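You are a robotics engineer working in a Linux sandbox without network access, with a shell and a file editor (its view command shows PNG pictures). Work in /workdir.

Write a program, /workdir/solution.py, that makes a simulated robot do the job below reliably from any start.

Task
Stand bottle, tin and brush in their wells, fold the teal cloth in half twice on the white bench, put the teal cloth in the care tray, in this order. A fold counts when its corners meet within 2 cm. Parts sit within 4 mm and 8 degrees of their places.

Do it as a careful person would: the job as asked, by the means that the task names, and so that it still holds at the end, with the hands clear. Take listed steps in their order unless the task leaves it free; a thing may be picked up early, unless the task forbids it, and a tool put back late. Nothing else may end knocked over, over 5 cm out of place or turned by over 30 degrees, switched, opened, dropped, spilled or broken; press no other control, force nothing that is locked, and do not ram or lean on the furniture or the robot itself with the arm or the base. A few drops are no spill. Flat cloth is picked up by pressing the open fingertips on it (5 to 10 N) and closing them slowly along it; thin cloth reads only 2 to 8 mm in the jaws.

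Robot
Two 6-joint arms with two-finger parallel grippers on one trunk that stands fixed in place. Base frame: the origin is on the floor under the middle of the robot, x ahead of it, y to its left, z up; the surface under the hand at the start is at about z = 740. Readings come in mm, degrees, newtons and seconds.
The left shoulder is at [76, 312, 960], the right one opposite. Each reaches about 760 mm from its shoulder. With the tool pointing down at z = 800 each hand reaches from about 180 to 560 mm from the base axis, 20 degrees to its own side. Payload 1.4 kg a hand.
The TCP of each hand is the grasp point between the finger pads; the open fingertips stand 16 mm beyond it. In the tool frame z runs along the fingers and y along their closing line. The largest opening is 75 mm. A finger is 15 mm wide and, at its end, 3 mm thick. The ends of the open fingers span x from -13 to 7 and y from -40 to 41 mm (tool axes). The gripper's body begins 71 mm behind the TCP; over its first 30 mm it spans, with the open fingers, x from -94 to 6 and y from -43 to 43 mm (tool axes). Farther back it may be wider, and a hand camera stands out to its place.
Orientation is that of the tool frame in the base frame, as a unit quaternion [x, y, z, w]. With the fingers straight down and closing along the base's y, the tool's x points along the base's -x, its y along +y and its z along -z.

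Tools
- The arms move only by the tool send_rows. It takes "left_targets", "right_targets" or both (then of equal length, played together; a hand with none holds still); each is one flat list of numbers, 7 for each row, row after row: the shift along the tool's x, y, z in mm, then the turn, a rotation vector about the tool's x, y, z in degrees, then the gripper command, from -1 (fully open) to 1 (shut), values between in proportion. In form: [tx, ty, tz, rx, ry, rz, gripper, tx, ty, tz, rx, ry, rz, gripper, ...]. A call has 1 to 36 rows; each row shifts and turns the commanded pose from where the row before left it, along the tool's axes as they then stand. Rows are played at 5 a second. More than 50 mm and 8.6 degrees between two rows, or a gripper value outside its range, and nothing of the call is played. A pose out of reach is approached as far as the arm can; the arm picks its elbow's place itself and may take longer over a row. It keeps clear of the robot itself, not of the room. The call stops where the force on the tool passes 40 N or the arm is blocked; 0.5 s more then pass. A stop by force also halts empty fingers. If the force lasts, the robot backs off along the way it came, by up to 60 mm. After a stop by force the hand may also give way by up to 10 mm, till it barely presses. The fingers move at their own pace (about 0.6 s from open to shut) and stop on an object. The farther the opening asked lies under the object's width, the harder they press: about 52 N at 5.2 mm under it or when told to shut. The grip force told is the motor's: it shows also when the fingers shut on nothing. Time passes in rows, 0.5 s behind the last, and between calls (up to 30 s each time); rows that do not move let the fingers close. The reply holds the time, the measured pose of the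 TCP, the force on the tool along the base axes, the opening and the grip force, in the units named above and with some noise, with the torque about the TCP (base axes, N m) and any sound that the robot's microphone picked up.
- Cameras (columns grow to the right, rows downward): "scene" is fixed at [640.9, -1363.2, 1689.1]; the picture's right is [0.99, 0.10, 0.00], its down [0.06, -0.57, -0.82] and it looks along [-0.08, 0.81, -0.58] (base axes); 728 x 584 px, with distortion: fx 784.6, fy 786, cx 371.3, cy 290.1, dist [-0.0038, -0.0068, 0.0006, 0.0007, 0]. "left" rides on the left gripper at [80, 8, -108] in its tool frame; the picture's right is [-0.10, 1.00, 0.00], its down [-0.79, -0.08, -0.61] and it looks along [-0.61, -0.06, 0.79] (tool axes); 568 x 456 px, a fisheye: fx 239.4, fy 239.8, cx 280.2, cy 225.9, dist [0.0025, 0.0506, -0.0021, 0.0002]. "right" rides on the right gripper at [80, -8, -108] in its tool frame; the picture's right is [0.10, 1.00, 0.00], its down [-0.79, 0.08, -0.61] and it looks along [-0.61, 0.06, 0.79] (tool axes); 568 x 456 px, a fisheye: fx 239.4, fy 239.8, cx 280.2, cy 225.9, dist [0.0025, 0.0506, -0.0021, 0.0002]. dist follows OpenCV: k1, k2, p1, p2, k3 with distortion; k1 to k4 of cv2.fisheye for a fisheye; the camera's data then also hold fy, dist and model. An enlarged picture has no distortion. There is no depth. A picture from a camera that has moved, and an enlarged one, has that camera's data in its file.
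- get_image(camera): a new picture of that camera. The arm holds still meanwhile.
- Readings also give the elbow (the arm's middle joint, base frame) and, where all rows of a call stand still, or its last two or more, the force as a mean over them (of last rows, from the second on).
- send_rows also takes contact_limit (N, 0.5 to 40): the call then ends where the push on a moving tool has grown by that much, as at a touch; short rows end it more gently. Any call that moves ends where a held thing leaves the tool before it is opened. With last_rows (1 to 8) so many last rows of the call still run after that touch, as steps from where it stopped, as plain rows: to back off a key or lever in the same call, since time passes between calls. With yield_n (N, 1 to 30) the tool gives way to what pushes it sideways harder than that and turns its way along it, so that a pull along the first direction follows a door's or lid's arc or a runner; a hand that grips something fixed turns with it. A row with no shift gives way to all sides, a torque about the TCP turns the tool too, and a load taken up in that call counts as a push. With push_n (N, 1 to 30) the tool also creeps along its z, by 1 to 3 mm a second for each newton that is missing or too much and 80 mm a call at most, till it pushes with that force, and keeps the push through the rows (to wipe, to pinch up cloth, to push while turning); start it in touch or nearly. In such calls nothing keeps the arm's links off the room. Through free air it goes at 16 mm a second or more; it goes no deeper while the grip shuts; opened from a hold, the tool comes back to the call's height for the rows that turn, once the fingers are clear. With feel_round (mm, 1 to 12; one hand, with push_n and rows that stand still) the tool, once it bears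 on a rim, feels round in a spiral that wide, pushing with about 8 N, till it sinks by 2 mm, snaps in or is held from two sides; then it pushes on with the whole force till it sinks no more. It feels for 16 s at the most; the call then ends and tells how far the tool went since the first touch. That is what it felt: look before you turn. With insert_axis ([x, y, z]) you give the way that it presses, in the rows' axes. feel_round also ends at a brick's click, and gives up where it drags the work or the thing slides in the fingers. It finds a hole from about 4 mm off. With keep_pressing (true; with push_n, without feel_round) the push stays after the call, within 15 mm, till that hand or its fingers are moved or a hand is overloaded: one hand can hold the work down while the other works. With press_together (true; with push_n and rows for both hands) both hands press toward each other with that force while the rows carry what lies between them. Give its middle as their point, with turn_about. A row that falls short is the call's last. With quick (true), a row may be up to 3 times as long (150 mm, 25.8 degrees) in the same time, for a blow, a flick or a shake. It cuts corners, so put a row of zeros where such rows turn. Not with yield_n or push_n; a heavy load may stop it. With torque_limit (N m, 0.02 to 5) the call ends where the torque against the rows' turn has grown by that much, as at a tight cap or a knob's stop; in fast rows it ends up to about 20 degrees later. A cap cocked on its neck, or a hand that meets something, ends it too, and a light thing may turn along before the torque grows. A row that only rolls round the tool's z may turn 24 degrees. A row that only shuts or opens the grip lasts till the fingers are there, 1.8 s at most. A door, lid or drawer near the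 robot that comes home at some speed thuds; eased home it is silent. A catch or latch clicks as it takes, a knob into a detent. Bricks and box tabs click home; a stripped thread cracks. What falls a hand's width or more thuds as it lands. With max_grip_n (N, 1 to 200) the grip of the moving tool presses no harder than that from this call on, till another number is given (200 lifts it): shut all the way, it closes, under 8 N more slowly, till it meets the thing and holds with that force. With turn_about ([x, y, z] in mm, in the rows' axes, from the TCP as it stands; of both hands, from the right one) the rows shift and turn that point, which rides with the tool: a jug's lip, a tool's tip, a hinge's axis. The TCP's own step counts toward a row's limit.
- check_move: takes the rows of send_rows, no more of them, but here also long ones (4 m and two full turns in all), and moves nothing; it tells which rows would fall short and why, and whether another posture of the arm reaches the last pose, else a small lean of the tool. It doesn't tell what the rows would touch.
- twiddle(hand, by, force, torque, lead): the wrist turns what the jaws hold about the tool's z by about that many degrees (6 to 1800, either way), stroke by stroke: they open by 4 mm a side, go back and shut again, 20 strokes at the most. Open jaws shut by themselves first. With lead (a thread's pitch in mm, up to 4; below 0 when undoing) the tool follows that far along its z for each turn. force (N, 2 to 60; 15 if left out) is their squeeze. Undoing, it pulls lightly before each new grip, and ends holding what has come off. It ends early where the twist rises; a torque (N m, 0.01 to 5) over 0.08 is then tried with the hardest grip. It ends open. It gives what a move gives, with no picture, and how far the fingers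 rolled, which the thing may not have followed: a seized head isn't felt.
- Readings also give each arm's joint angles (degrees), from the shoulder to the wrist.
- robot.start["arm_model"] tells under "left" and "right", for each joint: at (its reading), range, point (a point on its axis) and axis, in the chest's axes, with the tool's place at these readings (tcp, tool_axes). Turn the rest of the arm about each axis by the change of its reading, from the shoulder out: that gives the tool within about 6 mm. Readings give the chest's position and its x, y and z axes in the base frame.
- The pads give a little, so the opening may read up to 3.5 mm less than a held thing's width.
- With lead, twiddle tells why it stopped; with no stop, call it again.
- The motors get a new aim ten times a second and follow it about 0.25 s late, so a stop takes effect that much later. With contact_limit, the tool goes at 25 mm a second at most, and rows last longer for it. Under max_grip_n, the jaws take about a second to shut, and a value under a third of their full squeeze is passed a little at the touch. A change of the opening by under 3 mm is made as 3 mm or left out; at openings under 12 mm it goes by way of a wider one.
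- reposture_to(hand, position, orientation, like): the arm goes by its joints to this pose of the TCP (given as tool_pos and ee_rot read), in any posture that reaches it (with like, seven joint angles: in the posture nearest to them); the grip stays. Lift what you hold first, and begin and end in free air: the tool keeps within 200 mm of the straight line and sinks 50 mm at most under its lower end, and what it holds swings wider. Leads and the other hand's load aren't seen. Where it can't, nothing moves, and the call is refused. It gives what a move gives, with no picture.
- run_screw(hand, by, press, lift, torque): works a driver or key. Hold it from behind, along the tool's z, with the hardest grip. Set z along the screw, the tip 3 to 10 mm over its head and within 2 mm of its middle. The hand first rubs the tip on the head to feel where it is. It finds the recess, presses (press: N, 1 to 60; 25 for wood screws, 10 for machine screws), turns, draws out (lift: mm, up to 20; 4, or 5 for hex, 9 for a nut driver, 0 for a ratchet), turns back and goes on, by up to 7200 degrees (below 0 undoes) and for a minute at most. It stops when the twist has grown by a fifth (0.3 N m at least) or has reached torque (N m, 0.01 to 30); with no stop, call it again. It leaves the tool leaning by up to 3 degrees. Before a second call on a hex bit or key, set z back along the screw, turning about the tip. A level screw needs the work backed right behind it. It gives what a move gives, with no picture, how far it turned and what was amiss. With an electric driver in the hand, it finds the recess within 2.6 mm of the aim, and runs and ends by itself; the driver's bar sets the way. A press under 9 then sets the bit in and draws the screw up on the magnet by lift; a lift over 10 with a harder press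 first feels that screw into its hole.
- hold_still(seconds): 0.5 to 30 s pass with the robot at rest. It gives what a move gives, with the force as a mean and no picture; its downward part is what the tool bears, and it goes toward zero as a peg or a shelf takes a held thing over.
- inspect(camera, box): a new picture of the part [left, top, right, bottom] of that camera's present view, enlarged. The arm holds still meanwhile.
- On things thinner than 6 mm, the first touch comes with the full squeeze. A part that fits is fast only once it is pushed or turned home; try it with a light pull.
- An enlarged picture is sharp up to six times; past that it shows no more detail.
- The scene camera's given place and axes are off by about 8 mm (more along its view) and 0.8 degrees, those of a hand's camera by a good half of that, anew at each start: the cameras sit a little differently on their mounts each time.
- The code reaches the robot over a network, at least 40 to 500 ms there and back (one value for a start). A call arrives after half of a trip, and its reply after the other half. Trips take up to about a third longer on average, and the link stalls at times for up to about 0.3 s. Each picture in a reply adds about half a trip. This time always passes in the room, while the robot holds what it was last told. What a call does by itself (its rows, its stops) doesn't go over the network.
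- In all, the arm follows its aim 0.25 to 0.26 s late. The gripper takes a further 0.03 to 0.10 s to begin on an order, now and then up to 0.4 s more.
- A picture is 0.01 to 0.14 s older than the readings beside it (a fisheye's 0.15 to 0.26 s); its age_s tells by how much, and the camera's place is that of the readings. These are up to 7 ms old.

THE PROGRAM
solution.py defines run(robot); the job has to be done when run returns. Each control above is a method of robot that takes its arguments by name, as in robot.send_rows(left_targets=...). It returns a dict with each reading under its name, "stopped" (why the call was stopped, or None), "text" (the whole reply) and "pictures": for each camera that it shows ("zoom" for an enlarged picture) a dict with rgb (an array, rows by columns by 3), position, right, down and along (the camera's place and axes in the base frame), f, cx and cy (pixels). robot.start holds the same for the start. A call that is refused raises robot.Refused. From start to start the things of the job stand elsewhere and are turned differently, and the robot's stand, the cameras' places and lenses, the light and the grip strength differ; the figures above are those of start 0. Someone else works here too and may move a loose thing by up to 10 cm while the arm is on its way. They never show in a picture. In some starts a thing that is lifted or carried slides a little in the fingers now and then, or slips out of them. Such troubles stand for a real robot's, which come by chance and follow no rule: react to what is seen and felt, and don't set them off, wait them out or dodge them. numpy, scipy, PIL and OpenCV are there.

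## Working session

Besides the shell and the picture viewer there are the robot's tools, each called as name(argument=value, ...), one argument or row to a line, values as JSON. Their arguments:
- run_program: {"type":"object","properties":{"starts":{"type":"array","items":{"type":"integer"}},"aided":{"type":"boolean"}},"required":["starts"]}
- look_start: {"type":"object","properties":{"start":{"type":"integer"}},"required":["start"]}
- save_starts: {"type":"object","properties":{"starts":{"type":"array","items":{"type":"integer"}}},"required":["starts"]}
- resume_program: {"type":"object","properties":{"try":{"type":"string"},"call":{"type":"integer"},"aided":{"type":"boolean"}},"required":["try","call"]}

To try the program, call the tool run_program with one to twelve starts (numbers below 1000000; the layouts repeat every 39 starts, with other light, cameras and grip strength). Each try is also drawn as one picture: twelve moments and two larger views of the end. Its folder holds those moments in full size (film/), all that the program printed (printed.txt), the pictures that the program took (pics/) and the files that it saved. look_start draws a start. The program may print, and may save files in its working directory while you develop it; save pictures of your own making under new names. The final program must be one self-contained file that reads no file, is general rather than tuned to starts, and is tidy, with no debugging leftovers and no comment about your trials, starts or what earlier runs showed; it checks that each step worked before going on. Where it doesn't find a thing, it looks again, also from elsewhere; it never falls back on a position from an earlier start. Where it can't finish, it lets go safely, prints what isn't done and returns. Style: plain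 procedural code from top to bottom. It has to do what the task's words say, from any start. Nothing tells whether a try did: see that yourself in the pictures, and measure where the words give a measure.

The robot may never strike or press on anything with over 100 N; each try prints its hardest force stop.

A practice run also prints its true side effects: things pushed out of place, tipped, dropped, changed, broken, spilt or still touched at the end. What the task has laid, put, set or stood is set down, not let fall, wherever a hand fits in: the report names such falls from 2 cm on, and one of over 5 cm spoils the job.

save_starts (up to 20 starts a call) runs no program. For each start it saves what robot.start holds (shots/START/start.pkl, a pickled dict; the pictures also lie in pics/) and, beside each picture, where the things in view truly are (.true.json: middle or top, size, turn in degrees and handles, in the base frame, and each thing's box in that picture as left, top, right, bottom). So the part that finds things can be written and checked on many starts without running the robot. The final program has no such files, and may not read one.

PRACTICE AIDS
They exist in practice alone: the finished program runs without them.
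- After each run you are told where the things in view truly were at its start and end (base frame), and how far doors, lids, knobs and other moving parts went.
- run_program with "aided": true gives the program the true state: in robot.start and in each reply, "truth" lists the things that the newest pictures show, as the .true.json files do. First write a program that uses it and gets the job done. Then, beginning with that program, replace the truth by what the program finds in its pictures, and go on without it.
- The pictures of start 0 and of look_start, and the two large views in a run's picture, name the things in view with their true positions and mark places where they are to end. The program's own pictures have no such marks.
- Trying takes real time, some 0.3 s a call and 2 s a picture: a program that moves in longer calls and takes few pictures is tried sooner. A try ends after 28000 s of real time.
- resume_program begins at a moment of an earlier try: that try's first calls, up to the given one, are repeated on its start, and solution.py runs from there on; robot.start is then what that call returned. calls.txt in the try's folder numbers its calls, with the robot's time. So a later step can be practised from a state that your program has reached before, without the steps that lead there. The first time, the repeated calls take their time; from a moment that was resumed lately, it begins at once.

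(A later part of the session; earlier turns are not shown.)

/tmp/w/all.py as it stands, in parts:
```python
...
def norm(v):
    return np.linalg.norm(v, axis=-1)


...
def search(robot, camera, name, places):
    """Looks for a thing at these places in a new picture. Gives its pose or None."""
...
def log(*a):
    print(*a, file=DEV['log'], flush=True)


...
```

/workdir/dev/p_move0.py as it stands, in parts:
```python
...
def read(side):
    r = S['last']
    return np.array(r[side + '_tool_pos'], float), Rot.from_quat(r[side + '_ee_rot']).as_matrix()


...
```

```bash
cd /workdir && cat > dev/a53.py <<'E'
import glob,re,sys,numpy as np
np.set_printoptions(suppress=True,precision=0,linewidth=220)
tot=0
for d in sorted(glob.glob('/workdir/runs/0*_start*')):
    try: L=open(d+'/log.txt').read().split('\n')
    except: continue
    if not any(l.startswith('PLAN') for l in L) or int(d.split('/')[-1][:3])<int(sys.argv[1]): continue
    tot+=1; plan=''; out=[]; nplan=0
    for i,l in enumerate(L):
        if l.startswith('PLAN'): plan=' '.join(l.split()[1:3]); nplan+=1
        m=re.search(r'FIT held (\w+) (\[.*?\]) foot \[(.*?)\].*change \[(.*?)\] \[(.*?)\]',l)
        if m:
            c=np.array(m.group(4).split(),float); r=np.array(m.group(5).split(),float)
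            if np.linalg.norm(c)>5.5 or np.linalg.norm(r)>7:
                prev=[x for x in L[i-6:i] if re.search(r' [lr] n\d+',x)]
                out.append(f"   slide {plan} {c} {r} z{float(m.group(3).split()[2])-740:.0f} n{[int(re.search(r' n(\d+)',x).group(1)) for x in prev]}")
        if 'left the tool' in l and ' n' in l:
            nxt=next((x for x in L[i:] if 'FIT free' in x),'')
            out.append('   LOST '+plan+' '+re.search(r' n\d+ p\[.*?\]',l).group(0)+' '+l.split(' g')[-1][:25]+' -> '+nxt.split('true')[-1][:40])
    if out: print(d.split('/')[-1],nplan); print('\n'.join(out))
print(tot)
E
python3 dev/a53.py 20
```

```text
020_start36 7
   slide brush right [ 2. -1.  5.] [-0. -5.  0.] z38 n[32, 1]
035_start24 7
   slide bottle left [-0. -1. -8.] [-0. -1.  0.] z14 n[18, 1]
035_start7 6
   slide tin left [ -4.  -0. -17.] [-1.  3.  0.] z1 n[1, 2, 1]
038_start11 6
   slide bottle left [-9.  1.  4.] [ 1.  8. -1.] z27 n[2, 1, 3, 2]
   slide bottle left [12. -1. -2.] [ -1. -10.  -1.] z24 n[26, 2]
038_start14 5
   slide tin right [4. 4. 9.] [ 1. -1. -0.] z28 n[1, 1, 1, 4]
038_start17 4
   LOST tin right  n21 p[ 384.2 -135.5  821.2] 38.9  stopped in row 10 ( ->  [371.0, -63.0, 764.0] tilt 87 err [ 13.
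038_start24 6
   slide bottle left [ -3.  -1. -15.] [-0. -0.  0.] z3 n[1, 1, 3]
038_start7 7
   slide brush left [  0.  -1. -16.] [-2. -1.  0.] z7 n[26, 1]
062_start10 7
   slide bottle right [ -4.  -2. -22.] [ 1.  1. -0.] z2 n[1, 1, 3, 2]
   LOST tin left  n27 p[352.  142.8 799.8] 42.3  stopped in row 11 ( ->  [339.0, 180.0, 757.0] tilt 1 err [ 16.5
062_start37 8
   slide bottle left [ -7.  15. -24.] [11.  0.  1.] z6 n[26, 1]
44
```

```bash
cd /workdir && cat dev/lib.py; grep -n "def cloth_mask" -A42 src/d_survey.py src/c_see.py | cut -d- -f3- | cut -c1-200
```

```text
import glob,os,json
_cwd=os.getcwd(); os.makedirs('/tmp/w',exist_ok=True); _src=''.join(open(f).read() for f in sorted(glob.glob('/workdir/src/[a-y]_*.py'))); os.chdir('/tmp/w'); open('/tmp/w/all.py','w').write(_src); exec(compile(_src,'/tmp/w/all.py','exec')); os.chdir(_cwd)
np.set_printoptions(suppress=True,precision=1,linewidth=200)
def load_run(d):
    D=pickle.load(open(d+'/dev.pkl','rb')); files=sorted(f for f in glob.glob(d+'/pics/*.png') if not os.path.basename(f).startswith('000'))
    out=[]
    for (n,name,cam,tr),f in zip(D['pics'],files):
        cam=dict(cam); cam['rgb']=cv2.imread(f)[:,:,::-1].copy(); cam['n']=n; cam['name']=name; cam['truth']=tr; cam['file']=f
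        if 'model' not in cam and name!='scene' and 'white' not in cam: cam['white']=white_of([c for c in out if c['name']==name and 'model' in c][-1])
        out.append(cam)
    return out,D['S']
def show(ims,cols=3,w=500,name='/workdir/dev/last.png'):
    DEV['snaps']=ims; sheet(cols,w,name)
def dots(im,uv,col=(255,0,0),r=1.0):
    for u,v in np.asarray(uv).reshape(-1,2):
        if abs(u)<1e4 and abs(v)<1e4: cv2.circle(im,(int(u*16),int(v*16)),int(r*16),col,-1,16,4)
    return im
src/d_survey.py:82:def cloth_mask(cam):
    """The largest teal patch of a picture."""
    mask = cv2.morphologyEx((tealness(colours(cam)) > cam.get('teal', TEAL)).astype(np.uint8), cv2.MORPH_OPEN, np.ones((3, 3)))
    count, labels, stats, _ = cv2.connectedComponentsWithStats(mask)
    return labels == 1 + np.argmax(stats[1:, cv2.CC_STAT_AREA]) if count > 1 else mask > 0


def cloth_rim(cam, step=2.0):
    """Evenly spaced points counterclockwise round the cloth as seen, and which of them lie against bare bench."""
    contours = cv2.findContours(cloth_mask(cam).astype(np.uint8), cv2.RETR_EXTERNAL, cv2.CHAIN_APPROX_NONE)[0]
    if not contours or max(len(c) for c in contours) < 60:
        return np.zeros((0, 3)), np.zeros(0, bool)
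    uv = gaussian_filter1d(max(contours, key=len)[:, 0].astype(float), 1.2, axis=0, mode='wrap')
    points = on_level(cam, uv, CLOTH_LEVEL)
    if cv2.contourArea(points[:, :2].astype(np.float32), True) < 0:
        points = points[::-1]
    run = np.r_[0, np.cumsum(norm(np.diff(points, axis=0)))]
    marks = np.linspace(0, run[-1], int(np.clip(run[-1] / step, 20, 3000)), endpoint=False)
    points = np.stack([np.interp(marks, run, points[:, i]) for i in range(3)], -1)
    hits, n, ok = cloth_hits(cam, points, rim_tangents(points), 3)
    return np.where(ok[:, None], on_level(cam, hits, CLOTH_LEVEL), points), ok


def rim_tangents(points):
    return unit(np.roll(points, -2, 0) - np.roll(points, 2, 0))


def cloth_hits(cam, points, tangents, reach):
    c = colours(cam)
    hits, n, rise = edge_search(cam, -c[..., 0], points, tangents, np.cross(UP, tangents), reach)
    inner, outer = sample(c, hits + 4 * n), sample(c, hits - 4 * n)
    return hits, n, (rise > 0.03) & (tealness(inner) > cam.get('teal', TEAL) - 0.02) & (tealness(outer) < 0.12) & (outer[:, 0] > 0.42)


def rim_corner(points, ok, toward):
    """The cloth's corner that stands out most in this direction, and whether both its edges are in plain view."""
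    k = int(np.argmax(points @ toward))
    lines, seen = [], True
    for sense in (-1, 1):
        span = (k + sense * np.arange(2, 11)) % len(points)
        mid = points[span, :2].mean(0)
        normal = np.linalg.svd(points[span, :2] - mid)[2][1]
        lines.append([*normal, normal @ mid])
```

```bash
cd /workdir && wc -l src/*.py && cat src/a_kin.py src/b_move.py
```

```text
   155 src/a_kin.py
   170 src/b_move.py
   176 src/c_see.py
   377 src/d_survey.py
   245 src/e_plan.py
   238 src/e_things.py
   295 src/e_wells.py
   520 src/f_cloth.py
    43 src/g_run.py
   155 src/y_dev.py
  2374 total
"""Stows bottle, tin and brush in their wells, folds the cloth twice and lays it in the tray.

Lengths are in mm and angles in degrees. A pose is a pair (place, axes). Poses are planned where they
truly are; a model of each arm's errors, fitted from its camera's pictures, turns them into readings.
"""
import cv2
import numpy as np
from scipy.ndimage import gaussian_filter1d
from scipy.optimize import least_squares
from scipy.spatial import cKDTree
from scipy.spatial.transform import Rotation as Rot

SIDES = ('left', 'right')
SIGN = {'left': 1.0, 'right': -1.0}
UP = np.array([0.0, 0.0, 1.0])
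BENCH = 740.0
S = {}


# ---------------------------------------------------------------- geometry and arms

def rotv(v):
    return cv2.Rodrigues(np.radians(np.asarray(v, float)))[0]


def vec_of(R):
    return Rot.from_matrix(R).as_rotvec(degrees=True)


def norm(v):
    return np.linalg.norm(v, axis=-1)


def unit(v):
    return np.asarray(v, float) / np.maximum(norm(v), 1e-9)[..., None]


def wrap(a, period=360.0):
    return (a + period / 2) % period - period / 2


def heading(v):
    return np.degrees(np.arctan2(v[1], v[0]))


def along(a):
    return np.array([np.cos(np.radians(a)), np.sin(np.radians(a)), 0.0])


def at(p, z):
    return np.array([p[0], p[1], z], float)


def tool(yaw, pitch=0.0, roll=0.0):
    """Axes of a hand that points down with its back toward yaw, its tips swung that way by pitch and leftward by roll."""
    return rotv([0, 0, yaw]) @ rotv([roll, 0, 0]) @ rotv([0, -pitch, 0]) @ np.diag([-1.0, 1.0, -1.0])


def arm_base(side):
    return np.array([60.0, 300.0 * SIGN[side], 960.0])


def joints_for(side, p, R):
    """Joint angles that put the TCP at p with axes R, and their least distance from a limit."""
    z = R[:, 2]
    w = p - 166.4 * z - 44.0 * R[:, 0] - arm_base(side)
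    psi = heading(w)
    out, across = along(psi), along(psi + 90)
    pitch = np.arctan2(z @ out, -z[2])
    swing = np.degrees(np.arcsin(np.clip(z @ across, -1, 1)))
    r = w @ out - 74.05 * np.sin(pitch) - 20.0
    h = w[2] + 74.05 * np.cos(pitch)
    c = (r * r + h * h - 264.0 ** 2 - 252.2 ** 2) / (2 * 264.0 * 252.2)
    bend = np.arccos(np.clip(c, -1, 1))
    lean = np.degrees(np.arctan2(r, h) - np.arctan2(252.2 * np.sin(bend), 264.0 + 252.2 * np.cos(bend)))
    elbow = np.degrees(bend) + 13.77
    wrist = 180 - np.degrees(pitch) - lean - elbow
    x0 = -(out * np.cos(pitch) + UP * np.sin(pitch))
    spin = np.degrees(np.arctan2(-x0 @ R[:, 1], x0 @ R[:, 0]))
    s = SIGN[side]
    stretch = (np.degrees(bend) - 12) / 2 - 100 * max(c - 1, 0)
    room = min(118 - lean, lean + 88, 175 - elbow, stretch, 88 - abs(wrist), 88 - abs(swing), 118 - abs(spin), 130 - abs(psi))
    return np.array([-s * psi, lean, elbow, wrist, 90 + s * swing, -s * spin]), room


def links(side, q):
    """Places of shoulder, elbow, wrist and the hand's pivot at these joint angles."""
    out = along(-SIGN[side] * q[0])
    a = np.radians([q[1], q[1] + q[2] - 13.77, q[1] + q[2] + q[3]])
    steps = np.array([264.0, 252.2, 74.05])[:, None] * (np.sin(a)[:, None] * out + np.cos(a)[:, None] * UP)
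    return arm_base(side) + 20 * out + np.vstack([np.zeros(3), np.cumsum(steps, 0)])


def pose_for(side, q):
    s = SIGN[side]
    R = tool(-s * q[0], 180 - q[1] - q[2] - q[3]) @ rotv([-s * (q[4] - 90), 0, 0]) @ rotv([0, 0, -s * q[5]])
    return links(side, q)[3] + 166.4 * R[:, 2] + 44.0 * R[:, 0], R


# The errors of an arm: shift of its base (3), offsets of its joints (6), sag of its wrist (1),
# shift and turn of its camera on the mount (6). ERROR_SPREAD is what to expect of each.
ERROR_SPREAD = np.array([15, 8, 5, 1, 0.8, 0.8, 3, 2, 2.5, 0.5, 4, 4, 4, 0.4, 0.4, 0.4])


def joint_errors(q, errors):
    d = errors[3:9].copy()
    d[3] += (0.4 + errors[9]) * np.sin(np.radians(q[1] + q[2] + q[3]))
    return d


def true_pose(side, pose, errors=None):
    """Where the hand is when it reads this pose."""
    errors = S['errors'][side] if errors is None else errors
    q = joints_for(side, *pose)[0]
    p0, R0 = pose_for(side, q)
    p1, R1 = pose_for(side, q + joint_errors(q, errors))
    return pose[0] + p1 - p0 + errors[:3], R1 @ R0.T @ pose[1]


def reading_for(side, pose):
    """What the hand reads when it is at this pose."""
    errors = S['errors'][side]
    p = pose[0] - errors[:3]
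    q = joints_for(side, p, pose[1])[0]
    p0, R0 = pose_for(side, q)
    p1, R1 = pose_for(side, q - joint_errors(q, errors))
    return p + p1 - p0, R1 @ R0.T @ pose[1]


# Outermost points of fingers, gripper body and camera in the tool frame.
HULL = np.array([[x, y, z] for x, half, z in ((6, 41, 16), (-9, 41, 16), (7, 64, -52), (-62, 64, -52), (-94, 44, -62),
                                              (72, 26, -110), (95, 26, -124)) for y in (-half, half)], float)


def off_body(side, pose):
    """How far a hand that reads this pose keeps off the robot's stand and the arm's base, beyond what the robot allows."""
    points = HULL @ pose[1].T + pose[0]
    d = points[:, ::2] - [150.0, 850.0]
    return min((norm(np.maximum(d, 0)) + np.minimum(d.max(1), 0)).min(), norm((points - arm_base(side))[:, :2]).min() - 55) - 16


def room_at(side, pose):
    """How far the joints stay from their limits, and the hand from the robot, at this pose; below zero it is out of reach."""
    told = reading_for(side, pose)
    return min(joints_for(side, pose[0] - S['errors'][side][:3], pose[1])[1] + 3, joints_for(side, *told)[1], 3 + off_body(side, told))


def leaned(side, pose, room=4.0, most=60):
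    """The pose with the fingertips swung away from the arm's base by no more than its reach asks."""
    across = along(heading(pose[0] - arm_base(side)) + 90)
    for lean in range(0, most + 1, 2):
        R = rotv(-across * lean) @ pose[1]
        if room_at(side, (pose[0], R)) >= room:
            break
    return pose[0], R


# ---------------------------------------------------------------- moving

def note(reply):
    if 'left_tool_pos' in reply:
        S['last'] = reply
    return reply


def reading(side):
    r = S['last']
    return np.array(r[side + '_tool_pos'], float), Rot.from_quat(r[side + '_ee_rot']).as_matrix()


def where(side):
    return true_pose(side, reading(side))


def width(side):
    return S['last'][side + '_gripper_width']


def force(side):
    return np.array(S['last'][side + '_contact_force'], float)


def grip_for(opening):
    return float(np.clip(1 - opening / 37.5, -1, 1))


def begin(robot):
    S.clear()
    note(robot.start)
    S['errors'] = {s: np.zeros(16) for s in SIDES}
    S['sightings'] = {s: [] for s in SIDES}
    S['tips'] = {s: [] for s in SIDES}
    S['things'], S['seated'], S['missed'] = {}, [], []
    S['aim'] = {s: reading(s) for s in SIDES}
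    S['grip'] = {s: grip_for(width(s)) if S['last'][s + '_grasp_force'] < 3 else 1.0 for s in SIDES}


def play(robot, paths, **options):
    """Plays rows (reading's place, axes, grip) on one hand or both. Gives why they ended early, or None."""
    n = max(len(rows) for rows in paths.values())
    paths = {s: rows + rows[-1:] * (n - len(rows)) for s, rows in paths.items()}
    for first in range(0, n, 36):
        targets = {}
        for s, rows in paths.items():
            p, R = S['aim'][s]
            flat = []
            for p1, R1, g in rows[first:first + 36]:
                flat += [*(R.T @ (p1 - p)), *vec_of(R.T @ R1), g]
                p, R = p1, R1
            targets[s + '_targets'] = [round(float(x), 4) for x in flat]
            S['aim'][s], S['grip'][s] = (p, R), g
        why = note(robot.send_rows(**targets, **options))['stopped']
        log_play(paths, options)  #DEV
        if not why and 'push_n' not in options and any(norm(reading(s)[0] - S['aim'][s][0]) > 30 for s in paths):
            why = 'fell short'
        if why or 'push_n' in options:
            take_up(paths)
        if why:
            return why
    return None


def take_up(sides, share=1.0):
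    """Draws what the hands are believed to be told toward what they read."""
    for s in sides:
        (p, R), (p1, R1) = S['aim'][s], reading(s)
        S['aim'][s] = p + share * (p1 - p), R @ rotv(share * vec_of(R.T @ R1))


def row_count(a, b, step, turn):
    return max(norm(b[0] - a[0]) / step, norm(vec_of(a[1].T @ b[1])) / turn)


def swing(side, a, b):
    """The most that a joint of shoulder or elbow turns between two poses."""
    return np.abs(joints_for(side, *b)[0] - joints_for(side, *a)[0])[:3].max()


def straight(a, b, n):
    v = vec_of(a[1].T @ b[1])
    return [(a[0] + (b[0] - a[0]) * k / n, a[1] @ rotv(v * k / n)) for k in range(1, n + 1)]


def by_joints(side, a, b, step, turn):
    qa, qb = joints_for(side, *a)[0], joints_for(side, *b)[0]
    fine = [pose_for(side, qa + (qb - qa) * k / 30) for k in range(31)]
    n = max(1, int(np.ceil(30 * max(row_count(u, v, step, turn) for u, v in zip(fine, fine[1:])))))
    return [pose_for(side, qa + (qb - qa) * k / n) for k in range(1, n + 1)]


def move(robot, goals, step=25.0, turn=7.0, opening=None, **options):
    """Takes the hands on straight lines through their poses, in step with each other, and evenly to an opening if one is given."""
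    goals = {s: [reading_for(s, pose) for pose in (g if isinstance(g, list) else [g])] for s, g in goals.items()}
    here = {s: S['aim'][s] for s in goals}
    paths = {s: [] for s in goals}
    for k in range(max(len(g) for g in goals.values())):
        there = {s: g[min(k, len(g) - 1)] for s, g in goals.items()}
        n = max(1, int(np.ceil(max(max(row_count(here[s], there[s], step, turn), swing(s, here[s], there[s]) / 6) for s in goals))))
        for s in goals:
            paths[s] += [(*pose, S['grip'][s]) for pose in straight(here[s], there[s], n)]
        here = there
    if opening is not None:
        paths = {s: [(p, R, g + (grip_for(opening) - g) * k / len(rows)) for k, (p, R, g) in enumerate(rows, 1)] for s, rows in paths.items()}
    return play(robot, paths, **options)


def travel(robot, goals, step=40.0, turn=8.0):
    """Takes the hands through free air by their joints, never much below the lower end of a leg."""
    paths = {}
    for s, g in goals.items():
        here, paths[s] = S['aim'][s], []
        for pose in g if isinstance(g, list) else [g]:
            there = reading_for(s, pose)
            floor = min(here[0][2], there[0][2])
            for p, R in by_joints(s, here, there, 0.9 * step, turn)[:-1]:
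                for z in np.arange(floor, p[2], -5.0):
                    if joints_for(s, at(p, z), R)[1] > 0:
                        p = at(p, z)
                        break
                paths[s].append((p, R))
            paths[s].append(there)
            here = there
        rows, here = [], S['aim'][s]
        for pose in paths[s]:
            rows += straight(here, pose, max(1, int(np.ceil(row_count(here, pose, 49.0, 8.5)))))
            here = pose
        paths[s] = [(*pose, S['grip'][s]) for pose in rows]
    why = play(robot, paths)
    take_up(goals, 0.3)
    return why


def nudge(robot, shifts, step=10.0, **options):
    """Shifts the hands by so much from what they were last told."""
    n = max(1, int(np.ceil(max(norm(d) for d in shifts.values()) / step)))
    paths = {s: [(S['aim'][s][0] + d * k / n, S['aim'][s][1], S['grip'][s]) for k in range(1, n + 1)] for s, d in shifts.items()}
    return play(robot, paths, **options)


def correct(robot, goals, gain=1.0, step=10.0):
    """Tells the hands to go as far as they truly are from their poses."""
    paths = {}
    for s, pose in goals.items():
        (p, R), (p1, R1), here = reading_for(s, pose), reading(s), S['aim'][s]
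        there = here[0] + gain * (p - p1), rotv(gain * vec_of(R @ R1.T)) @ here[1]
        paths[s] = [(*x, S['grip'][s]) for x in straight(here, there, 1 + int(row_count(here, there, step, 4.0)))]
    return play(robot, paths)


def settle(robot, goals, within=0.8, tries=4):
    """Corrects the hands till they have truly got to their poses."""
    for _ in range(tries):
        off = {s: pose for s, pose in goals.items() if row_count(where(s), pose, within, within) > 1}
        if not off or correct(robot, off, 0.85):
            break


def set_grip(robot, sides, opening, rows=1, **options):
    g = grip_for(opening)
    paths = {s: [(*S['aim'][s], S['grip'][s] + (g - S['grip'][s]) * k / rows) for k in range(1, rows + 1)] for s in sides}
    return play(robot, paths, **options)


def wait(robot, sides, rows=1, **options):
    return play(robot, {s: [(*S['aim'][s], S['grip'][s])] * rows for s in sides}, **options)
```

```bash
cd /workdir && cat src/f_cloth.py
```

```text
# ---------------------------------------------------------------- measuring the cloth

def outline_in(cam):
    """The points of the cloth's outline that lie against bare bench, and their inward normals."""
    rim, ok = cloth_rim(cam)
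    if len(rim) and 'hand' not in cam:
        for name, pose in S['things'].items():
            ok &= sample(cv2.dilate(covers(cam, name, pose), np.ones((15, 15))), project(cam, rim)) == 0
    return rim[ok], np.cross(UP, rim_tangents(rim))[ok]


def edge_line(outline, guess, inward, half, depth=40.0):
    """The straight edge across from guess, as a point on it and its inward normal; None where it doesn't show."""
    points, normals = outline
    side = np.cross(inward, UP)
    a, d = (points - guess) @ side, (points - guess) @ inward
    near = (np.abs(a) < half) & (np.abs(d) < depth) & (normals @ inward > 0.85)
    if near.sum() < max(4, half / 5):
        return None
    fit = least_squares(lambda x: np.r_[x[0] + x[1] * a[near] - d[near], 8 * x[1]], [np.median(d[near]), 0.0], loss=robust(near.sum())).x
    return at(guess + fit[0] * inward, CLOTH_LEVEL), unit(inward - fit[1] * side)


def crossing(a, b):
    return at(np.linalg.solve([a[1][:2], b[1][:2]], [a[0] @ a[1], b[0] @ b[1]]), CLOTH_LEVEL)


def corner_near(outline, guess, one, other, half):
    """The corner near guess between the edges that have these inward normals, or None."""
    corner = None
    for half, depth in ((half, 40.0), (11.0, 10.0)):
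        lines = [edge_line(outline, guess + b * (half + 1), a, half, depth) for a, b in ((one, other), (other, one))]
        if None in lines:
            break
        corner = guess = crossing(*lines)
    return corner


def spot_cloth(robot, rank):
    """Takes the hands out of the way and looks at the cloth. Gives the enlarged picture, or None."""
    park(robot, SIDES, around(S['corners'].mean(0), 200), rank)
    rim = cloth_rim(picture(robot, 'scene'))[0]
    return zoom_on(robot, 'scene', rim, 25.0) if len(rim) > 100 else None


def measure_cloth(robot):
    """Finds the corners (near left, near right, far right, far left) of the cloth as it lies. Gives whether it did."""
    for rank in range(3):
        cam = spot_cloth(robot, rank)
        if cam is None:
            continue
        rim, outline = cloth_rim(cam)[0], outline_in(cam)
        yaw = wrap(cv2.minAreaRect(rim[:, :2].astype(np.float32))[2], 90)
        lines, unseen = [], 0
        for inward in (along(yaw + a) for a in (0, 90, 180, 270)):
            side = np.cross(inward, UP)
            guess = inward * np.percentile(rim @ inward, 3) + side * (np.min(rim @ side) + np.ptp(rim @ side) / 2)
            lines.append(edge_line(outline, guess, inward, np.ptp(rim @ side) / 2 - 15, 25.0))
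            if lines[-1] is None:
                lines[-1], unseen = (guess, inward), unseen + 1
        rough = [crossing(lines[k - 1], lines[k]) for k in range(4)]
        fine = [corner_near(outline, rough[k], lines[k - 1][1], lines[k][1], 25.0) for k in range(4)]
        S['corners'], S['cloth_view'] = np.array([a if b is None else b for a, b in zip(rough, fine)]), cam
        log_cloth('measured', unseen, cam)  #DEV
        if unseen <= 1 or np.ptp(rim, axis=0).max() < 280:
            return True
    return False


def cloth_axes():
    """The directions of the cloth's sides: away from the robot, and to the left."""
    c = S['corners']
    yaw = heading(c[2] + c[3] - c[0] - c[1] + np.cross(c[0] + c[3] - c[1] - c[2], UP))
    return along(yaw), along(yaw + 90)


def count_folds(robot):
    """How often the cloth on the bench is folded in half, by its size; None where that fits none of its shapes."""
    if measure_cloth(robot):
        for folds, shape in enumerate(([1, 1], [1, 0.5], [0.5, 0.5])):
            excess = side_lengths(S['corners']) - CLOTH_SIDE * np.tile(shape, 2)
            if excess.min() > -30 and np.sort(excess)[2] < 30 and excess.max() < 60:
                return folds
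    return None


def ruffles():
    """The points well inside the folded cloth at which a loose flap showed when it was measured."""
    cam, grid = S['cloth_view'], level_grid(S['corners'].mean(0), (130, 130), 1.0)
    uv = project(cam, grid)
    inside = cv2.erode(sample(cloth_mask(cam).astype(np.uint8), uv) * in_view(cam, uv), np.ones((41, 41))) > 0
    light = np.log(cv2.GaussianBlur(sample(colours(cam)[..., 1], uv), (0, 0), 1.0) + 0.02)
    return grid[inside & (norm(np.stack(np.gradient(light), -1)) > 0.03)]


def bench_edge():
    """How far ahead the bench begins, by the scene camera's last view."""
    cam, nearest = S['scene_view'], min(S['tray'][0] - TRAY_HALF[0], S['corners'][:, 0].min())
    steps = np.arange(nearest - 130, nearest + 12, 2.0)
    grid = np.stack(np.meshgrid(steps, S['tray'][1] + np.arange(-200, 560, 20.0), [BENCH]), -1)[:, :, 0]
    rise = np.median(gaussian_filter1d(sample(colours(cam).mean(2), project(cam, grid)), 1.5, axis=1, order=1), axis=0)
    return steps[np.argmax(rise)] if rise.max() > 0.025 else nearest


# ---------------------------------------------------------------- handling the cloth

def squeeze(side):
    return S['last'][side + '_grasp_force']


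def plies(side):
    """About how many layers of cloth the jaws hold."""
    return width(side) / (1.5 - 0.009 * squeeze(side))


def fingertips(side):
    p, R = where(side)
    return p + R @ [-1.0, 0.0, 16.0]


def tips_at(point, yaw, pitch=0.0, tilt=0.0):
    """The hand's pose with the middle of its fingertips over point and their lowest corners on its level."""
    R = tool(yaw, pitch, tilt)
    return point - R @ [-1.0, 0.0, 16.0] + 6.5 * abs(np.sin(np.radians(pitch))) * UP, R


def pitch_for(side, point, yaw, tilt=0.0, wish=0.0):
    """The pitch nearest to wish with which the fingertips reach a point, else the one that comes nearest to it."""
    best = -np.inf, 0
    for pitch in sorted(range(-20, 47, 2), key=lambda a: abs(a - wish)):
        pose = tips_at(point, yaw, pitch, tilt)
        room = room_at(side, pose)
        best = max(best, (min(room, joints_for(side, *reading_for(side, pose))[0][2] - 43) if room > 0 else room - 50, pitch))
        if best[0] >= 3:
            break
    return best[1]


def reach_to(side, point, yaw, tilt=0.0, wish=0.0):
    """The hand's pose with the lowest corners of its fingers at point, pitched as its reach asks."""
    pitch = pitch_for(side, point + 4 * along(yaw), yaw, tilt, wish)
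    return tips_at(point + np.clip(2.0 * pitch, -7.0, 6.5) * np.cos(np.radians(pitch)) * along(yaw), yaw, pitch, tilt)


def angles_of(R):
    """Yaw, tilt and pitch of a hand with these axes."""
    yaw = wrap(heading(R[:, 1]) - 90)
    return yaw, np.degrees(np.arcsin(R[2, 1])), np.degrees(np.arcsin(R[:, 2] @ along(yaw)))


def carry(robot, tracks, step=16.0, opening=None):
    """Takes the fingertips through their points, each with a yaw and perhaps a tilt and a pitch, which gives way to what their reach asks."""
    rows = {}
    for s in tracks:
        p, R = true_pose(s, S['aim'][s])
        yaw, tilt, pitch = angles_of(R)
        rows[s] = [np.r_[p - tips_at(np.zeros(3), yaw, pitch, tilt)[0], yaw, tilt, pitch]]
    for there in zip(*tracks.values()):
        there = {s: np.r_[(*point, 0.0, 0.0)][:6] for s, point in zip(tracks, there)}
        n = int(max(max(norm((there[s] - rows[s][-1])[:3]) / step, norm((there[s] - rows[s][-1])[3:5]) / 4) for s in tracks)) + 1
        for s in tracks:
            rows[s] += list(np.linspace(rows[s][-1], there[s], n + 1)[1:])
    goals = {}
    for s in tracks:
        need = np.array([rows[s][0][5]] + [pitch_for(s, row[:3], *row[3:]) for row in rows[s][1:]])
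        ease = 3.0 * np.abs(np.subtract.outer(*[np.arange(len(need))] * 2))
        pitches = np.maximum(need - ease, 0).max(1) + np.minimum(need + ease, 0).min(1)
        goals[s] = [tips_at(row[:3], row[3], pitch, row[4]) for row, pitch in zip(rows[s][1:], pitches[1:])]
    move(robot, goals, step=45.0, turn=8.0, opening=opening)
    return {s: poses[-1] for s, poses in goals.items()}


def press(robot, poses, opening, push):
    """Brings the fingertips down on the cloth."""
    set_grip(robot, poses, opening)
    above = {s: raised(pose, 4) for s, pose in poses.items()}
    move(robot, above, step=15)
    settle(robot, above, 0.7, 3)
    wait(robot, poses, 7, push_n=push)


def lift_off(robot, sides, by):
    """Raises hands that have pressed on something."""
    low = {s: reading(s)[0][2] for s in sides}
    for rise in (24, 12, 12, 12, 12):
        down = {s: rise * UP for s in sides if reading(s)[0][2] < low[s] + 6}
        if down:
            nudge(robot, down, step=8)
    take_up(sides)
    return carry(robot, {s: [(at(fingertips(s), BENCH + by), *angles_of(where(s)[1]))] for s in sides})


def pinch(robot, edges, opening, push, tilt, lead):
    """Presses the fingertips down astride the cloth's edge and closes them along it, the inner one staying where it pins the layers.

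    Edges gives for each hand a point of the edge, its inward normal and the hand's yaw."""
    poses = {s: reach_to(s, p + inward * (opening / 2 - 4), yaw, tilt * np.sign(along(yaw + 90) @ inward)) for s, (p, inward, yaw) in edges.items()}
    press(robot, poses, opening, push)
    log('pressed', [(np.round(where(s)[0] - poses[s][0], 1), np.round(vec_of(poses[s][1].T @ where(s)[1]), 1)) for s in edges])  #DEV
    steps = [*np.linspace(opening, 12, int((opening - 12) / 3.3) + 1)[1:], 0.0]
    play(robot, {s: [(S['aim'][s][0] + inward * ((opening - max(w, 3)) / 2 + lead * k / len(steps)), S['aim'][s][1], grip_for(w))
                     for k, w in enumerate(steps, 1)] for s, (_, inward, _) in edges.items()}, push_n=push)
    for _ in range(2):
        if any(width(s) > 10.5 for s in edges):
            set_grip(robot, edges, 0, 1, push_n=push)
    log('PINCH', [(width(s), squeeze(s), round(plies(s), 1)) for s in edges], [round((fingertips(s) - e[0]) @ e[1], 1) for s, e in edges.items()])  #DEV


def pat(robot, tracks):
    """Takes the fingertips through their points and presses the cloth flat under the last ones."""
    poses = carry(robot, tracks)
    press(robot, {s: raised(pose, BENCH + 3 - tracks[s][-1][0][2]) for s, pose in poses.items()}, 24, 8)
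    lift_off(robot, list(tracks), 55)


def lies_still(robot):
    """Whether the scene camera sees no cloth outside the place where it was measured."""
    before = np.r_[cloth_rim(S['cloth_view'])[0], S['corners']]
    hull = cv2.convexHull(before[:, :2].astype(np.float32))
    depths = np.array([cv2.pointPolygonTest(hull, tuple(p[:2]), True) for p in outline_in(zoom_on(robot, 'scene', before, 60.0))[0]])
    log('STILL', len(depths), np.sum(depths < -3), np.sum(depths < -7))  #DEV
    return np.sum(depths < -7) < 25


def outline_round(robot, side, point):
    """The cloth's outline as a hand's camera sees it round a point, also where a sheen makes the cloth pale."""
    cam = picture(robot, side)
    return max((outline_in({**cam, 'teal': teal}) for teal in (TEAL, 0.15)), key=lambda outline: np.sum(norm(outline[0] - point) < 50))


def edge_point(robot, side, point, inward):
    """The point of the cloth's edge that a hand's camera sees across from point, else point itself."""
    line = edge_line(outline_round(robot, side, point), point, inward, 20.0)
    log('edge', line and line[0] - point)  #DEV
    return line[0] if line else point


def hover(robot, edges, opening):
    """Takes the hands to a little over the edges that they are to pinch. Gives whether they got there and the cloth still lies as measured."""
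    set_grip(robot, edges, 75)
    poses = {s: reach_to(s, p + inward * (opening / 2 - 4) + 45 * UP, yaw) for s, (p, inward, yaw) in edges.items()}
    if go_to(robot, poses) and go_to(robot, poses):
        return False
    wait(robot, edges)
    return lies_still(robot)


def take_edges(robot, edges, opening, push, lead, least):
    """Pinches the edges, again where a hand has no more than least layers or has jammed. Gives whether all hands hold the cloth."""
    sides = list(edges)
    for tilt in (1.5, 2.3, 0.7):
        pinch(robot, edges, opening, push, tilt, lead)
        edges = {s: edge for s, edge in edges.items() if not least < plies(s) < 7.5}
        if not edges:
            return True
        set_grip(robot, edges, 30, push_n=2)
        lift_off(robot, edges, 45)
        set_grip(robot, edges, 75)
        edges = {s: (p + inward * min((edge_point(robot, s, p, inward) - p) @ inward, 0), inward, yaw) for s, (p, inward, yaw) in edges.items()}
    set_grip(robot, sides, 75)
    lift_off(robot, sides, 60)
    return False


def slide(robot, points, shift):
    """Presses on the cloth at the first of these points that is in easy reach, and slides it."""
    options = [(s, point) for point in points for s in SIDES]
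    side, point = min(options, key=lambda o: max(10, *(abs(pitch_for(o[0], o[1] + d, 0)) for d in (0, shift))))
    pitch = max(pitch_for(side, point + d, 0) for d in (0, shift))
    pose = tips_at(point, 0, pitch)
    go_to(robot, {side: reach_to(side, point + 45 * UP, 0)})
    press(robot, {side: pose}, 50, 5)
    goal = where(side)[0] + shift
    for _ in range(3):
        if (goal - where(side)[0]) @ unit(shift) > 10:
            nudge(robot, {side: at(goal - where(side)[0], 0)}, step=12, push_n=5)
    lift_off(robot, [side], 60)


def lay_ready(robot):
    """Slides the open cloth clear of the tray and the bench's edge, to where both hands reach it. Gives whether it still lies open."""
    for _ in range(3):
        c, edge = S['corners'], bench_edge()
        S['work'] = np.array([max(470, edge + 178), max(130, S['tray'][1] + TRAY_HALF[1] + 232), BENCH])
        shift = np.array([max(max(255, edge + 25) - c[:2, 0].min(), 0), S['work'][1] - c[:, 1].mean(), 0])
        log('work', edge, S['work'], 'shift', shift)  #DEV
        if shift[0] < 10 and abs(shift[1]) < 25:
            break
        points = [c.mean(0) + unit(shift) * lead + [-back, 0, 0] for lead in (125, 90, 50, 0) for back in (0, 25, 50)]
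        slide(robot, points, shift + 3 * unit(shift))
        if count_folds(robot) != 0:
            return False
    return True


def first_fold(robot):
    """Lays the near corners on the far ones with both hands."""
    opening, inset = 40.0, 10.0
    if not lay_ready(robot):
        return
    ahead, left = cloth_axes()

    def edges_at(corners):
        return {s: (corner - SIGN[s] * inset * left, ahead, heading(ahead) - 90 * SIGN[s]) for s, corner in zip(SIDES, corners)}
    if not hover(robot, edges_at(S['corners']), opening):
        return
    corners = [corner_near(outline_round(robot, s, corner), corner, ahead, -SIGN[s] * left, 22.0) for s, corner in zip(SIDES, S['corners'])]
    corners = [afar if near is None else near for near, afar in zip(corners, S['corners'])]
    log('corners', np.array(corners) - S['corners'][:2])  #DEV
    if not take_edges(robot, edges_at(corners), opening, 9, 1.5, 1.5):
        return
    half = norm(fingertips('left') - fingertips('right')) / 2 - 0.25
    aside = (fingertips('left') + fingertips('right') - sum(corners)) @ left / 2 - 4
    log('aside', aside, half)  #DEV
    lift_off(robot, SIDES, 30)
    start = (fingertips('left') + fingertips('right')) / 2
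    end = S['work'] + [-250, 0, 120]
    end[0] = min(end[0], start[0] - 10) if start[0] > 235 else end[0]
    carry(robot, {s: [(p + [0, SIGN[s] * half, 0], -90 * SIGN[s]) for p in (at((start + end) / 2, BENCH + 80), end)] for s in SIDES})
    dev_grips(robot, SIDES)  #DEV
    far = {s: at(end + [255, SIGN[s] * CLOTH_SIDE / 2, 0], CLOTH_LEVEL) for s in SIDES}
    outline = outline_in(zoom_on(robot, 'scene', np.array(list(far.values())), 100.0))
    seen = {s: corner_near(outline, far[s], along(180), along(-90 * SIGN[s]), 35.0) for s in SIDES}
    log_cloth('dragged', seen)  #DEV
    shifts = [seen[s] - far[s] for s in SIDES if seen[s] is not None] or [np.zeros(3)]
    far = {s: far[s] + shifts[0] if seen[s] is None else seen[s] for s in SIDES}

    # The pinched corners trail the fingers by a tail, which is the shorter the more cloth lies spread ahead of them.
    spread = {s: (far[s] - fingertips(s))[0] - 250 if seen[s] is not None else 0.0 for s in SIDES}
    tails = {s: tail - np.clip(spread[s] - 3, 0, 20) for s, tail in zip(SIDES, (34.0, 29.0))}
    log('tails', tails)  #DEV

    def way(points, trailing=True):
        left = unit(far['left'] - far['right'])
        ahead, middle = np.cross(left, UP), at(far['left'] + far['right'], 2 * BENCH) / 2
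        middle = middle + DEV.get('bias', 0) * left  #DEV
        return {s: [(middle + (a - trailing * tails[s]) * ahead + (aside + SIGN[s] * half) * left + h * UP, heading(ahead) - 90 * SIGN[s])
                    for a, h in points] for s in SIDES}
    carry(robot, way([(-155, 130), (-92, 94), (-38, 46)]))
    for s in SIDES:
        seen = corner_near(outline_in(picture(robot, s)), far[s], along(180), along(-90 * SIGN[s]), 18.0)
        log('far corner', s, None if seen is None else seen - far[s])  #DEV
        far[s] = seen if seen is not None and norm(seen - far[s]) < 25 else far[s]
    log_cloth('near the end', far)  #DEV
    settle(robot, carry(robot, way([(-8, 16), (0, 8.5)])), 1.5, 2)
    log('release', [fingertips(s) for s in SIDES], [width(s) for s in SIDES])  #DEV
    set_grip(robot, SIDES, 24)

    # The fingers stroke the tails out and press the creases of the pinch flat.
    carry(robot, way([(2, 10), (2, 32)], False), 6.0)
    log_cloth('stroked')  #DEV
    pat(robot, way([(-21, 32)], False))
    dev_grips(robot, SIDES)  #DEV


def lifts_all(robot, side, point, inward, yaw):
    """Lifts a pinched edge, and lays it back if a layer stays behind. Gives whether all came along."""
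    tips = at(fingertips(side), BENCH)
    lift_off(robot, [side], 45)
    carry(robot, {side: [(tips + 30 * inward + 60 * UP, yaw)]})
    rim = cloth_rim(close_up(robot, 'scene', around(point + 40 * inward + 20 * UP, 100)))[0] - point
    behind = rim[np.abs(rim @ np.cross(inward, UP)) < 15] @ inward
    log('LIFT', round(np.min(behind, initial=99)), round(plies(side), 1))  #DEV
    if np.min(behind, initial=99) > 30:
        return True
    carry(robot, {side: [(tips + 5 * inward + 35 * UP, yaw), (tips - 4 * inward + 9 * UP, yaw)]})
    set_grip(robot, [side], 24)
    carry(robot, {side: [(at(point, BENCH + height) - 12 * inward, yaw) for height in (9, 55)]}, 6.0)
    return False


def second_fold(robot):
    """Lays the right end of the folded cloth on its left end."""
    side, across, opening = 'left', 82.0, 46.0
    ahead, left = cloth_axes()
    yaw, c = heading(ahead), S['corners']
    point = c[2] - across * ahead
    if not hover(robot, {side: (point, left, yaw)}, opening):
        return
    point = edge_point(robot, side, point, left)
    if not take_edges(robot, {side: (point, left, yaw)}, opening, 10, 10.0, 3.7):
        return
    across = (c[2] - fingertips(side)) @ ahead
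    if not lifts_all(robot, side, point, left, yaw):
        return
    drag = max(c[3][1] - max(185, S['tray'][1] + TRAY_HALF[1] + 390), 10)
    end = at(c[3] - across * ahead - drag * left, BENCH)
    carry(robot, {side: [(end + y * left + h * UP, yaw) for y, h in ((-280, 55), (-260, 70), (-190, 80))]})

    # The hand's camera tells where the left end has been drawn to.
    cam, corner = picture(robot, side), end + across * ahead
    seen, line = corner_near(outline_in(cam), corner, -ahead, -left, 30.0), edge_line(outline_in(cam), end, -left, 70.0)
    log_cloth('dragged2', seen, line, corner)  #DEV
    if seen is not None and line is not None:
        corner, left = on_level(cam, project(cam, seen), BENCH + 9) - 6.5 * ahead, -line[1]
        ahead = np.cross(left, UP)
    log('SCENE', corner, across)  #DEV
    end, yaw = at(corner - across * ahead, BENCH), heading(ahead)

    # A quick, steep landing keeps the loose corners spread; it is aimed short and low by what the arm trails.
    def way(points):
        return {side: [(end + x * ahead + y * left + h * UP, yaw) for x, y, h in points]}
    p, R = carry(robot, way([(0, -119, 68), (-2, -58, 47), (-3, -39, 16), (-3, -36.5, 5)]), 20.0)[side]
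    log('landed', fingertips(side) - end)  #DEV
    settle(robot, {side: (p + 3 * ahead + 2 * left + 7 * UP, R)}, 1.5, 2)
    log('release', fingertips(side), width(side))  #DEV
    snap(robot, end - 86 * left, 130)  #DEV
    set_grip(robot, [side], 24)
    carry(robot, way([(0, -19, 14), (0, -4, 15), (0, 11, 17), (0, 11, 50)]), 6.0)
    snap(robot, end - 86 * left, 130)  #DEV
    log_cloth('stroked2')  #DEV
    pat(robot, way([(across - 23, -20, 40)]))
    dev_top(robot, side, end - 60 * left, yaw)  #DEV


def smooth(robot):
    """Strokes out a corner that the second fold has left turned over. Gives whether the cloth then lies folded twice."""
    side = 'left'
    for low in (17, 14, 12):
        rough, c = ruffles(), S['corners']
        log('RUFFLES', len(rough))  #DEV
        if len(rough) < 250:
            break
        ahead, left = cloth_axes()
        near = (c[3] - rough.mean(0)) @ ahead > 55
        corner, inward, yaw = at(c[0 if near else 3], BENCH), ahead if near else -ahead, heading(ahead)
        way = [corner + a * inward - b * left + h * UP for a, b, h in ((163 - 4 * low, 120, low), (89 - 2 * low, 65, low), (25, 20, 27), (15, -5, 33))]
        set_grip(robot, [side], 14)
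        go_to(robot, {side: reach_to(side, at(way[0], BENCH + 70), yaw)})
        settle(robot, carry(robot, {side: [(way[0], yaw)]}), 1.5, 2)
        carry(robot, {side: [(p, yaw) for p in way[1:]]}, 7.0)
        carry(robot, {side: [(at(way[-1], BENCH + 70), yaw)]})
        if count_folds(robot) != 2:
            return False
    return True


def stow_way(start):
    """The fingertips' points and tilts from start over the tray's wall and along the middle of the cloth's place."""
    wall = TRAY_HALF[1]
    aside, run = (start - in_tray(S['tray'], [-34, wall, 0])) @ rotv([0, 0, S['tray'][2]])[:, :2]
    way = [(0.9, wall + run - 15, 20, 55), (0.4, wall + run - 65, 40, 45), (0, wall + 0.3 * run, 50, 45), (0, wall + 10, 59, 45),
           (0, 40, 59, 45), (0, -20, 54, 45), (0, -64, 44, 45), (0, -64, 17, 45)]
    return [(in_tray(S['tray'], [-34 + share * aside, across, height]), tilt) for share, across, height, tilt in way]


def scoop(robot, side, point, yaw, inward, opening=30.0):
    """Slides the lower finger of the tilted hand under a crease and shuts the jaws on all its layers."""
    R = tool(yaw, 0, 62)
    pose = at(point, BENCH) - 14 * inward - R @ [-1.0, -opening / 2 - 3.5, 16.0], R
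    set_grip(robot, [side], opening)
    move(robot, {side: [raised(pose, 40), raised(pose, 6)]})
    settle(robot, {side: raised(pose, 4)}, 0.7, 3)
    nudge(robot, {side: -9 * UP}, step=3)
    nudge(robot, {side: 36 * inward}, step=4)
    p, R = S['aim'][side]
    play(robot, {side: [(p - R[:, 1] * (opening - max(w, 6)) / 2, R, grip_for(w)) for w in (25, 20, 15, 11, 0, 0)]})
    take_up([side])
    log('PINCH', [(width(side), squeeze(side), round(plies(side), 1))], [round((fingertips(side) - point) @ inward, 1)])  #DEV


def stow_cloth(robot):
    """Draws the folded cloth by its last crease over the tray's wall into the tray."""
    side = 'right'
    if not find_tray(robot):
        return
    crease = (S['corners'][1:3].mean(0) - at(S['tray'], BENCH)) @ along(S['tray'][2] + 90)
    if crease < TRAY_HALF[1]:
        point = at(S['corners'][1:3].mean(0), TRAY_FLOOR + 10) + 30 * along(S['tray'][2] + 90)
        return slide(robot, [point], in_tray(S['tray'], [-34, -62, 14]) - point)
    if not smooth(robot):
        return
    ahead, left = cloth_axes()
    yaw, turn, c = heading(ahead), S['tray'][2], S['corners']
    point = (c[1] + c[2]) / 2

    def merit(skew):
        gap, room = way_gap(side, [tips_at(p, turn - skew, 0, tilt) for p, tilt in [(point + 14 * UP, 62)] + stow_way(point + 20 * left)], 8)
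        return min(gap - 14, room - 12, 0) - 0.01 * skew
    skew = max(range(0, 36, 5), key=merit)
    log('STOW pitch', skew, merit(skew), point)  #DEV
    if not hover(robot, {side: (point, left, yaw)}, 30.0):
        return
    scoop(robot, side, edge_point(robot, side, point, left), yaw - skew, left)
    if plies(side) > 2.5:
        carry(robot, {side: [(p, turn - skew, tilt) for p, tilt in stow_way(fingertips(side))]}, 14.0)
    snap(robot, at(S['tray'], BENCH), 160)  #DEV
    set_grip(robot, [side], 24)
    out = fingertips(side) - 22 * along(turn + 90) + 16 * UP
    carry(robot, {side: [(out, turn - skew, 40), (at(out, BENCH + 90) - 10 * along(turn + 90), turn - skew, 20)]})
    S['corners'] = S['corners'] + in_tray(S['tray'], [-34, 0, 0]) - at(c.mean(0), BENCH)


def lies_in_tray(robot):
    """Whether the folded cloth lies inside the walls of its place in the tray."""
    for rank in range(2):
        cam = spot_cloth(robot, rank)
        if cam is not None:
            rim = (on_level(cam, project(cam, cloth_rim(cam)[0]), BENCH + 12) - in_tray(S['tray'], [-34, 0, 0])) @ rotv([0, 0, S['tray'][2]])
            log_cloth('end', cam)  #DEV
            log('INTRAY', rim.min(0)[:2], rim.max(0)[:2], round(wrap(cv2.minAreaRect(rim[:, :2].astype(np.float32))[2], 90)))  #DEV
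            if np.abs(rim[:, :2] - [0, 7]).max() < 122 and np.abs(rim[:, 0]).max() < 116 and np.ptp(rim[:, :2], axis=0).min() > 140:
                return True
    return False


def fold_and_stow(robot):
    """Folds the cloth twice and lays it in the tray, measuring it after each step. Gives how many of these steps are done."""
    steps, attempts, done = (first_fold, second_fold, stow_cloth), [0, 0, 0], 0
    folds = count_folds(robot)
    while folds is not None and attempts[folds] < 3:
        done = folds
        steps[folds](robot)
        attempts[folds] += 1
        if folds == 2 and lies_in_tray(robot):
            return 3
        folds = count_folds(robot)
    return done
```

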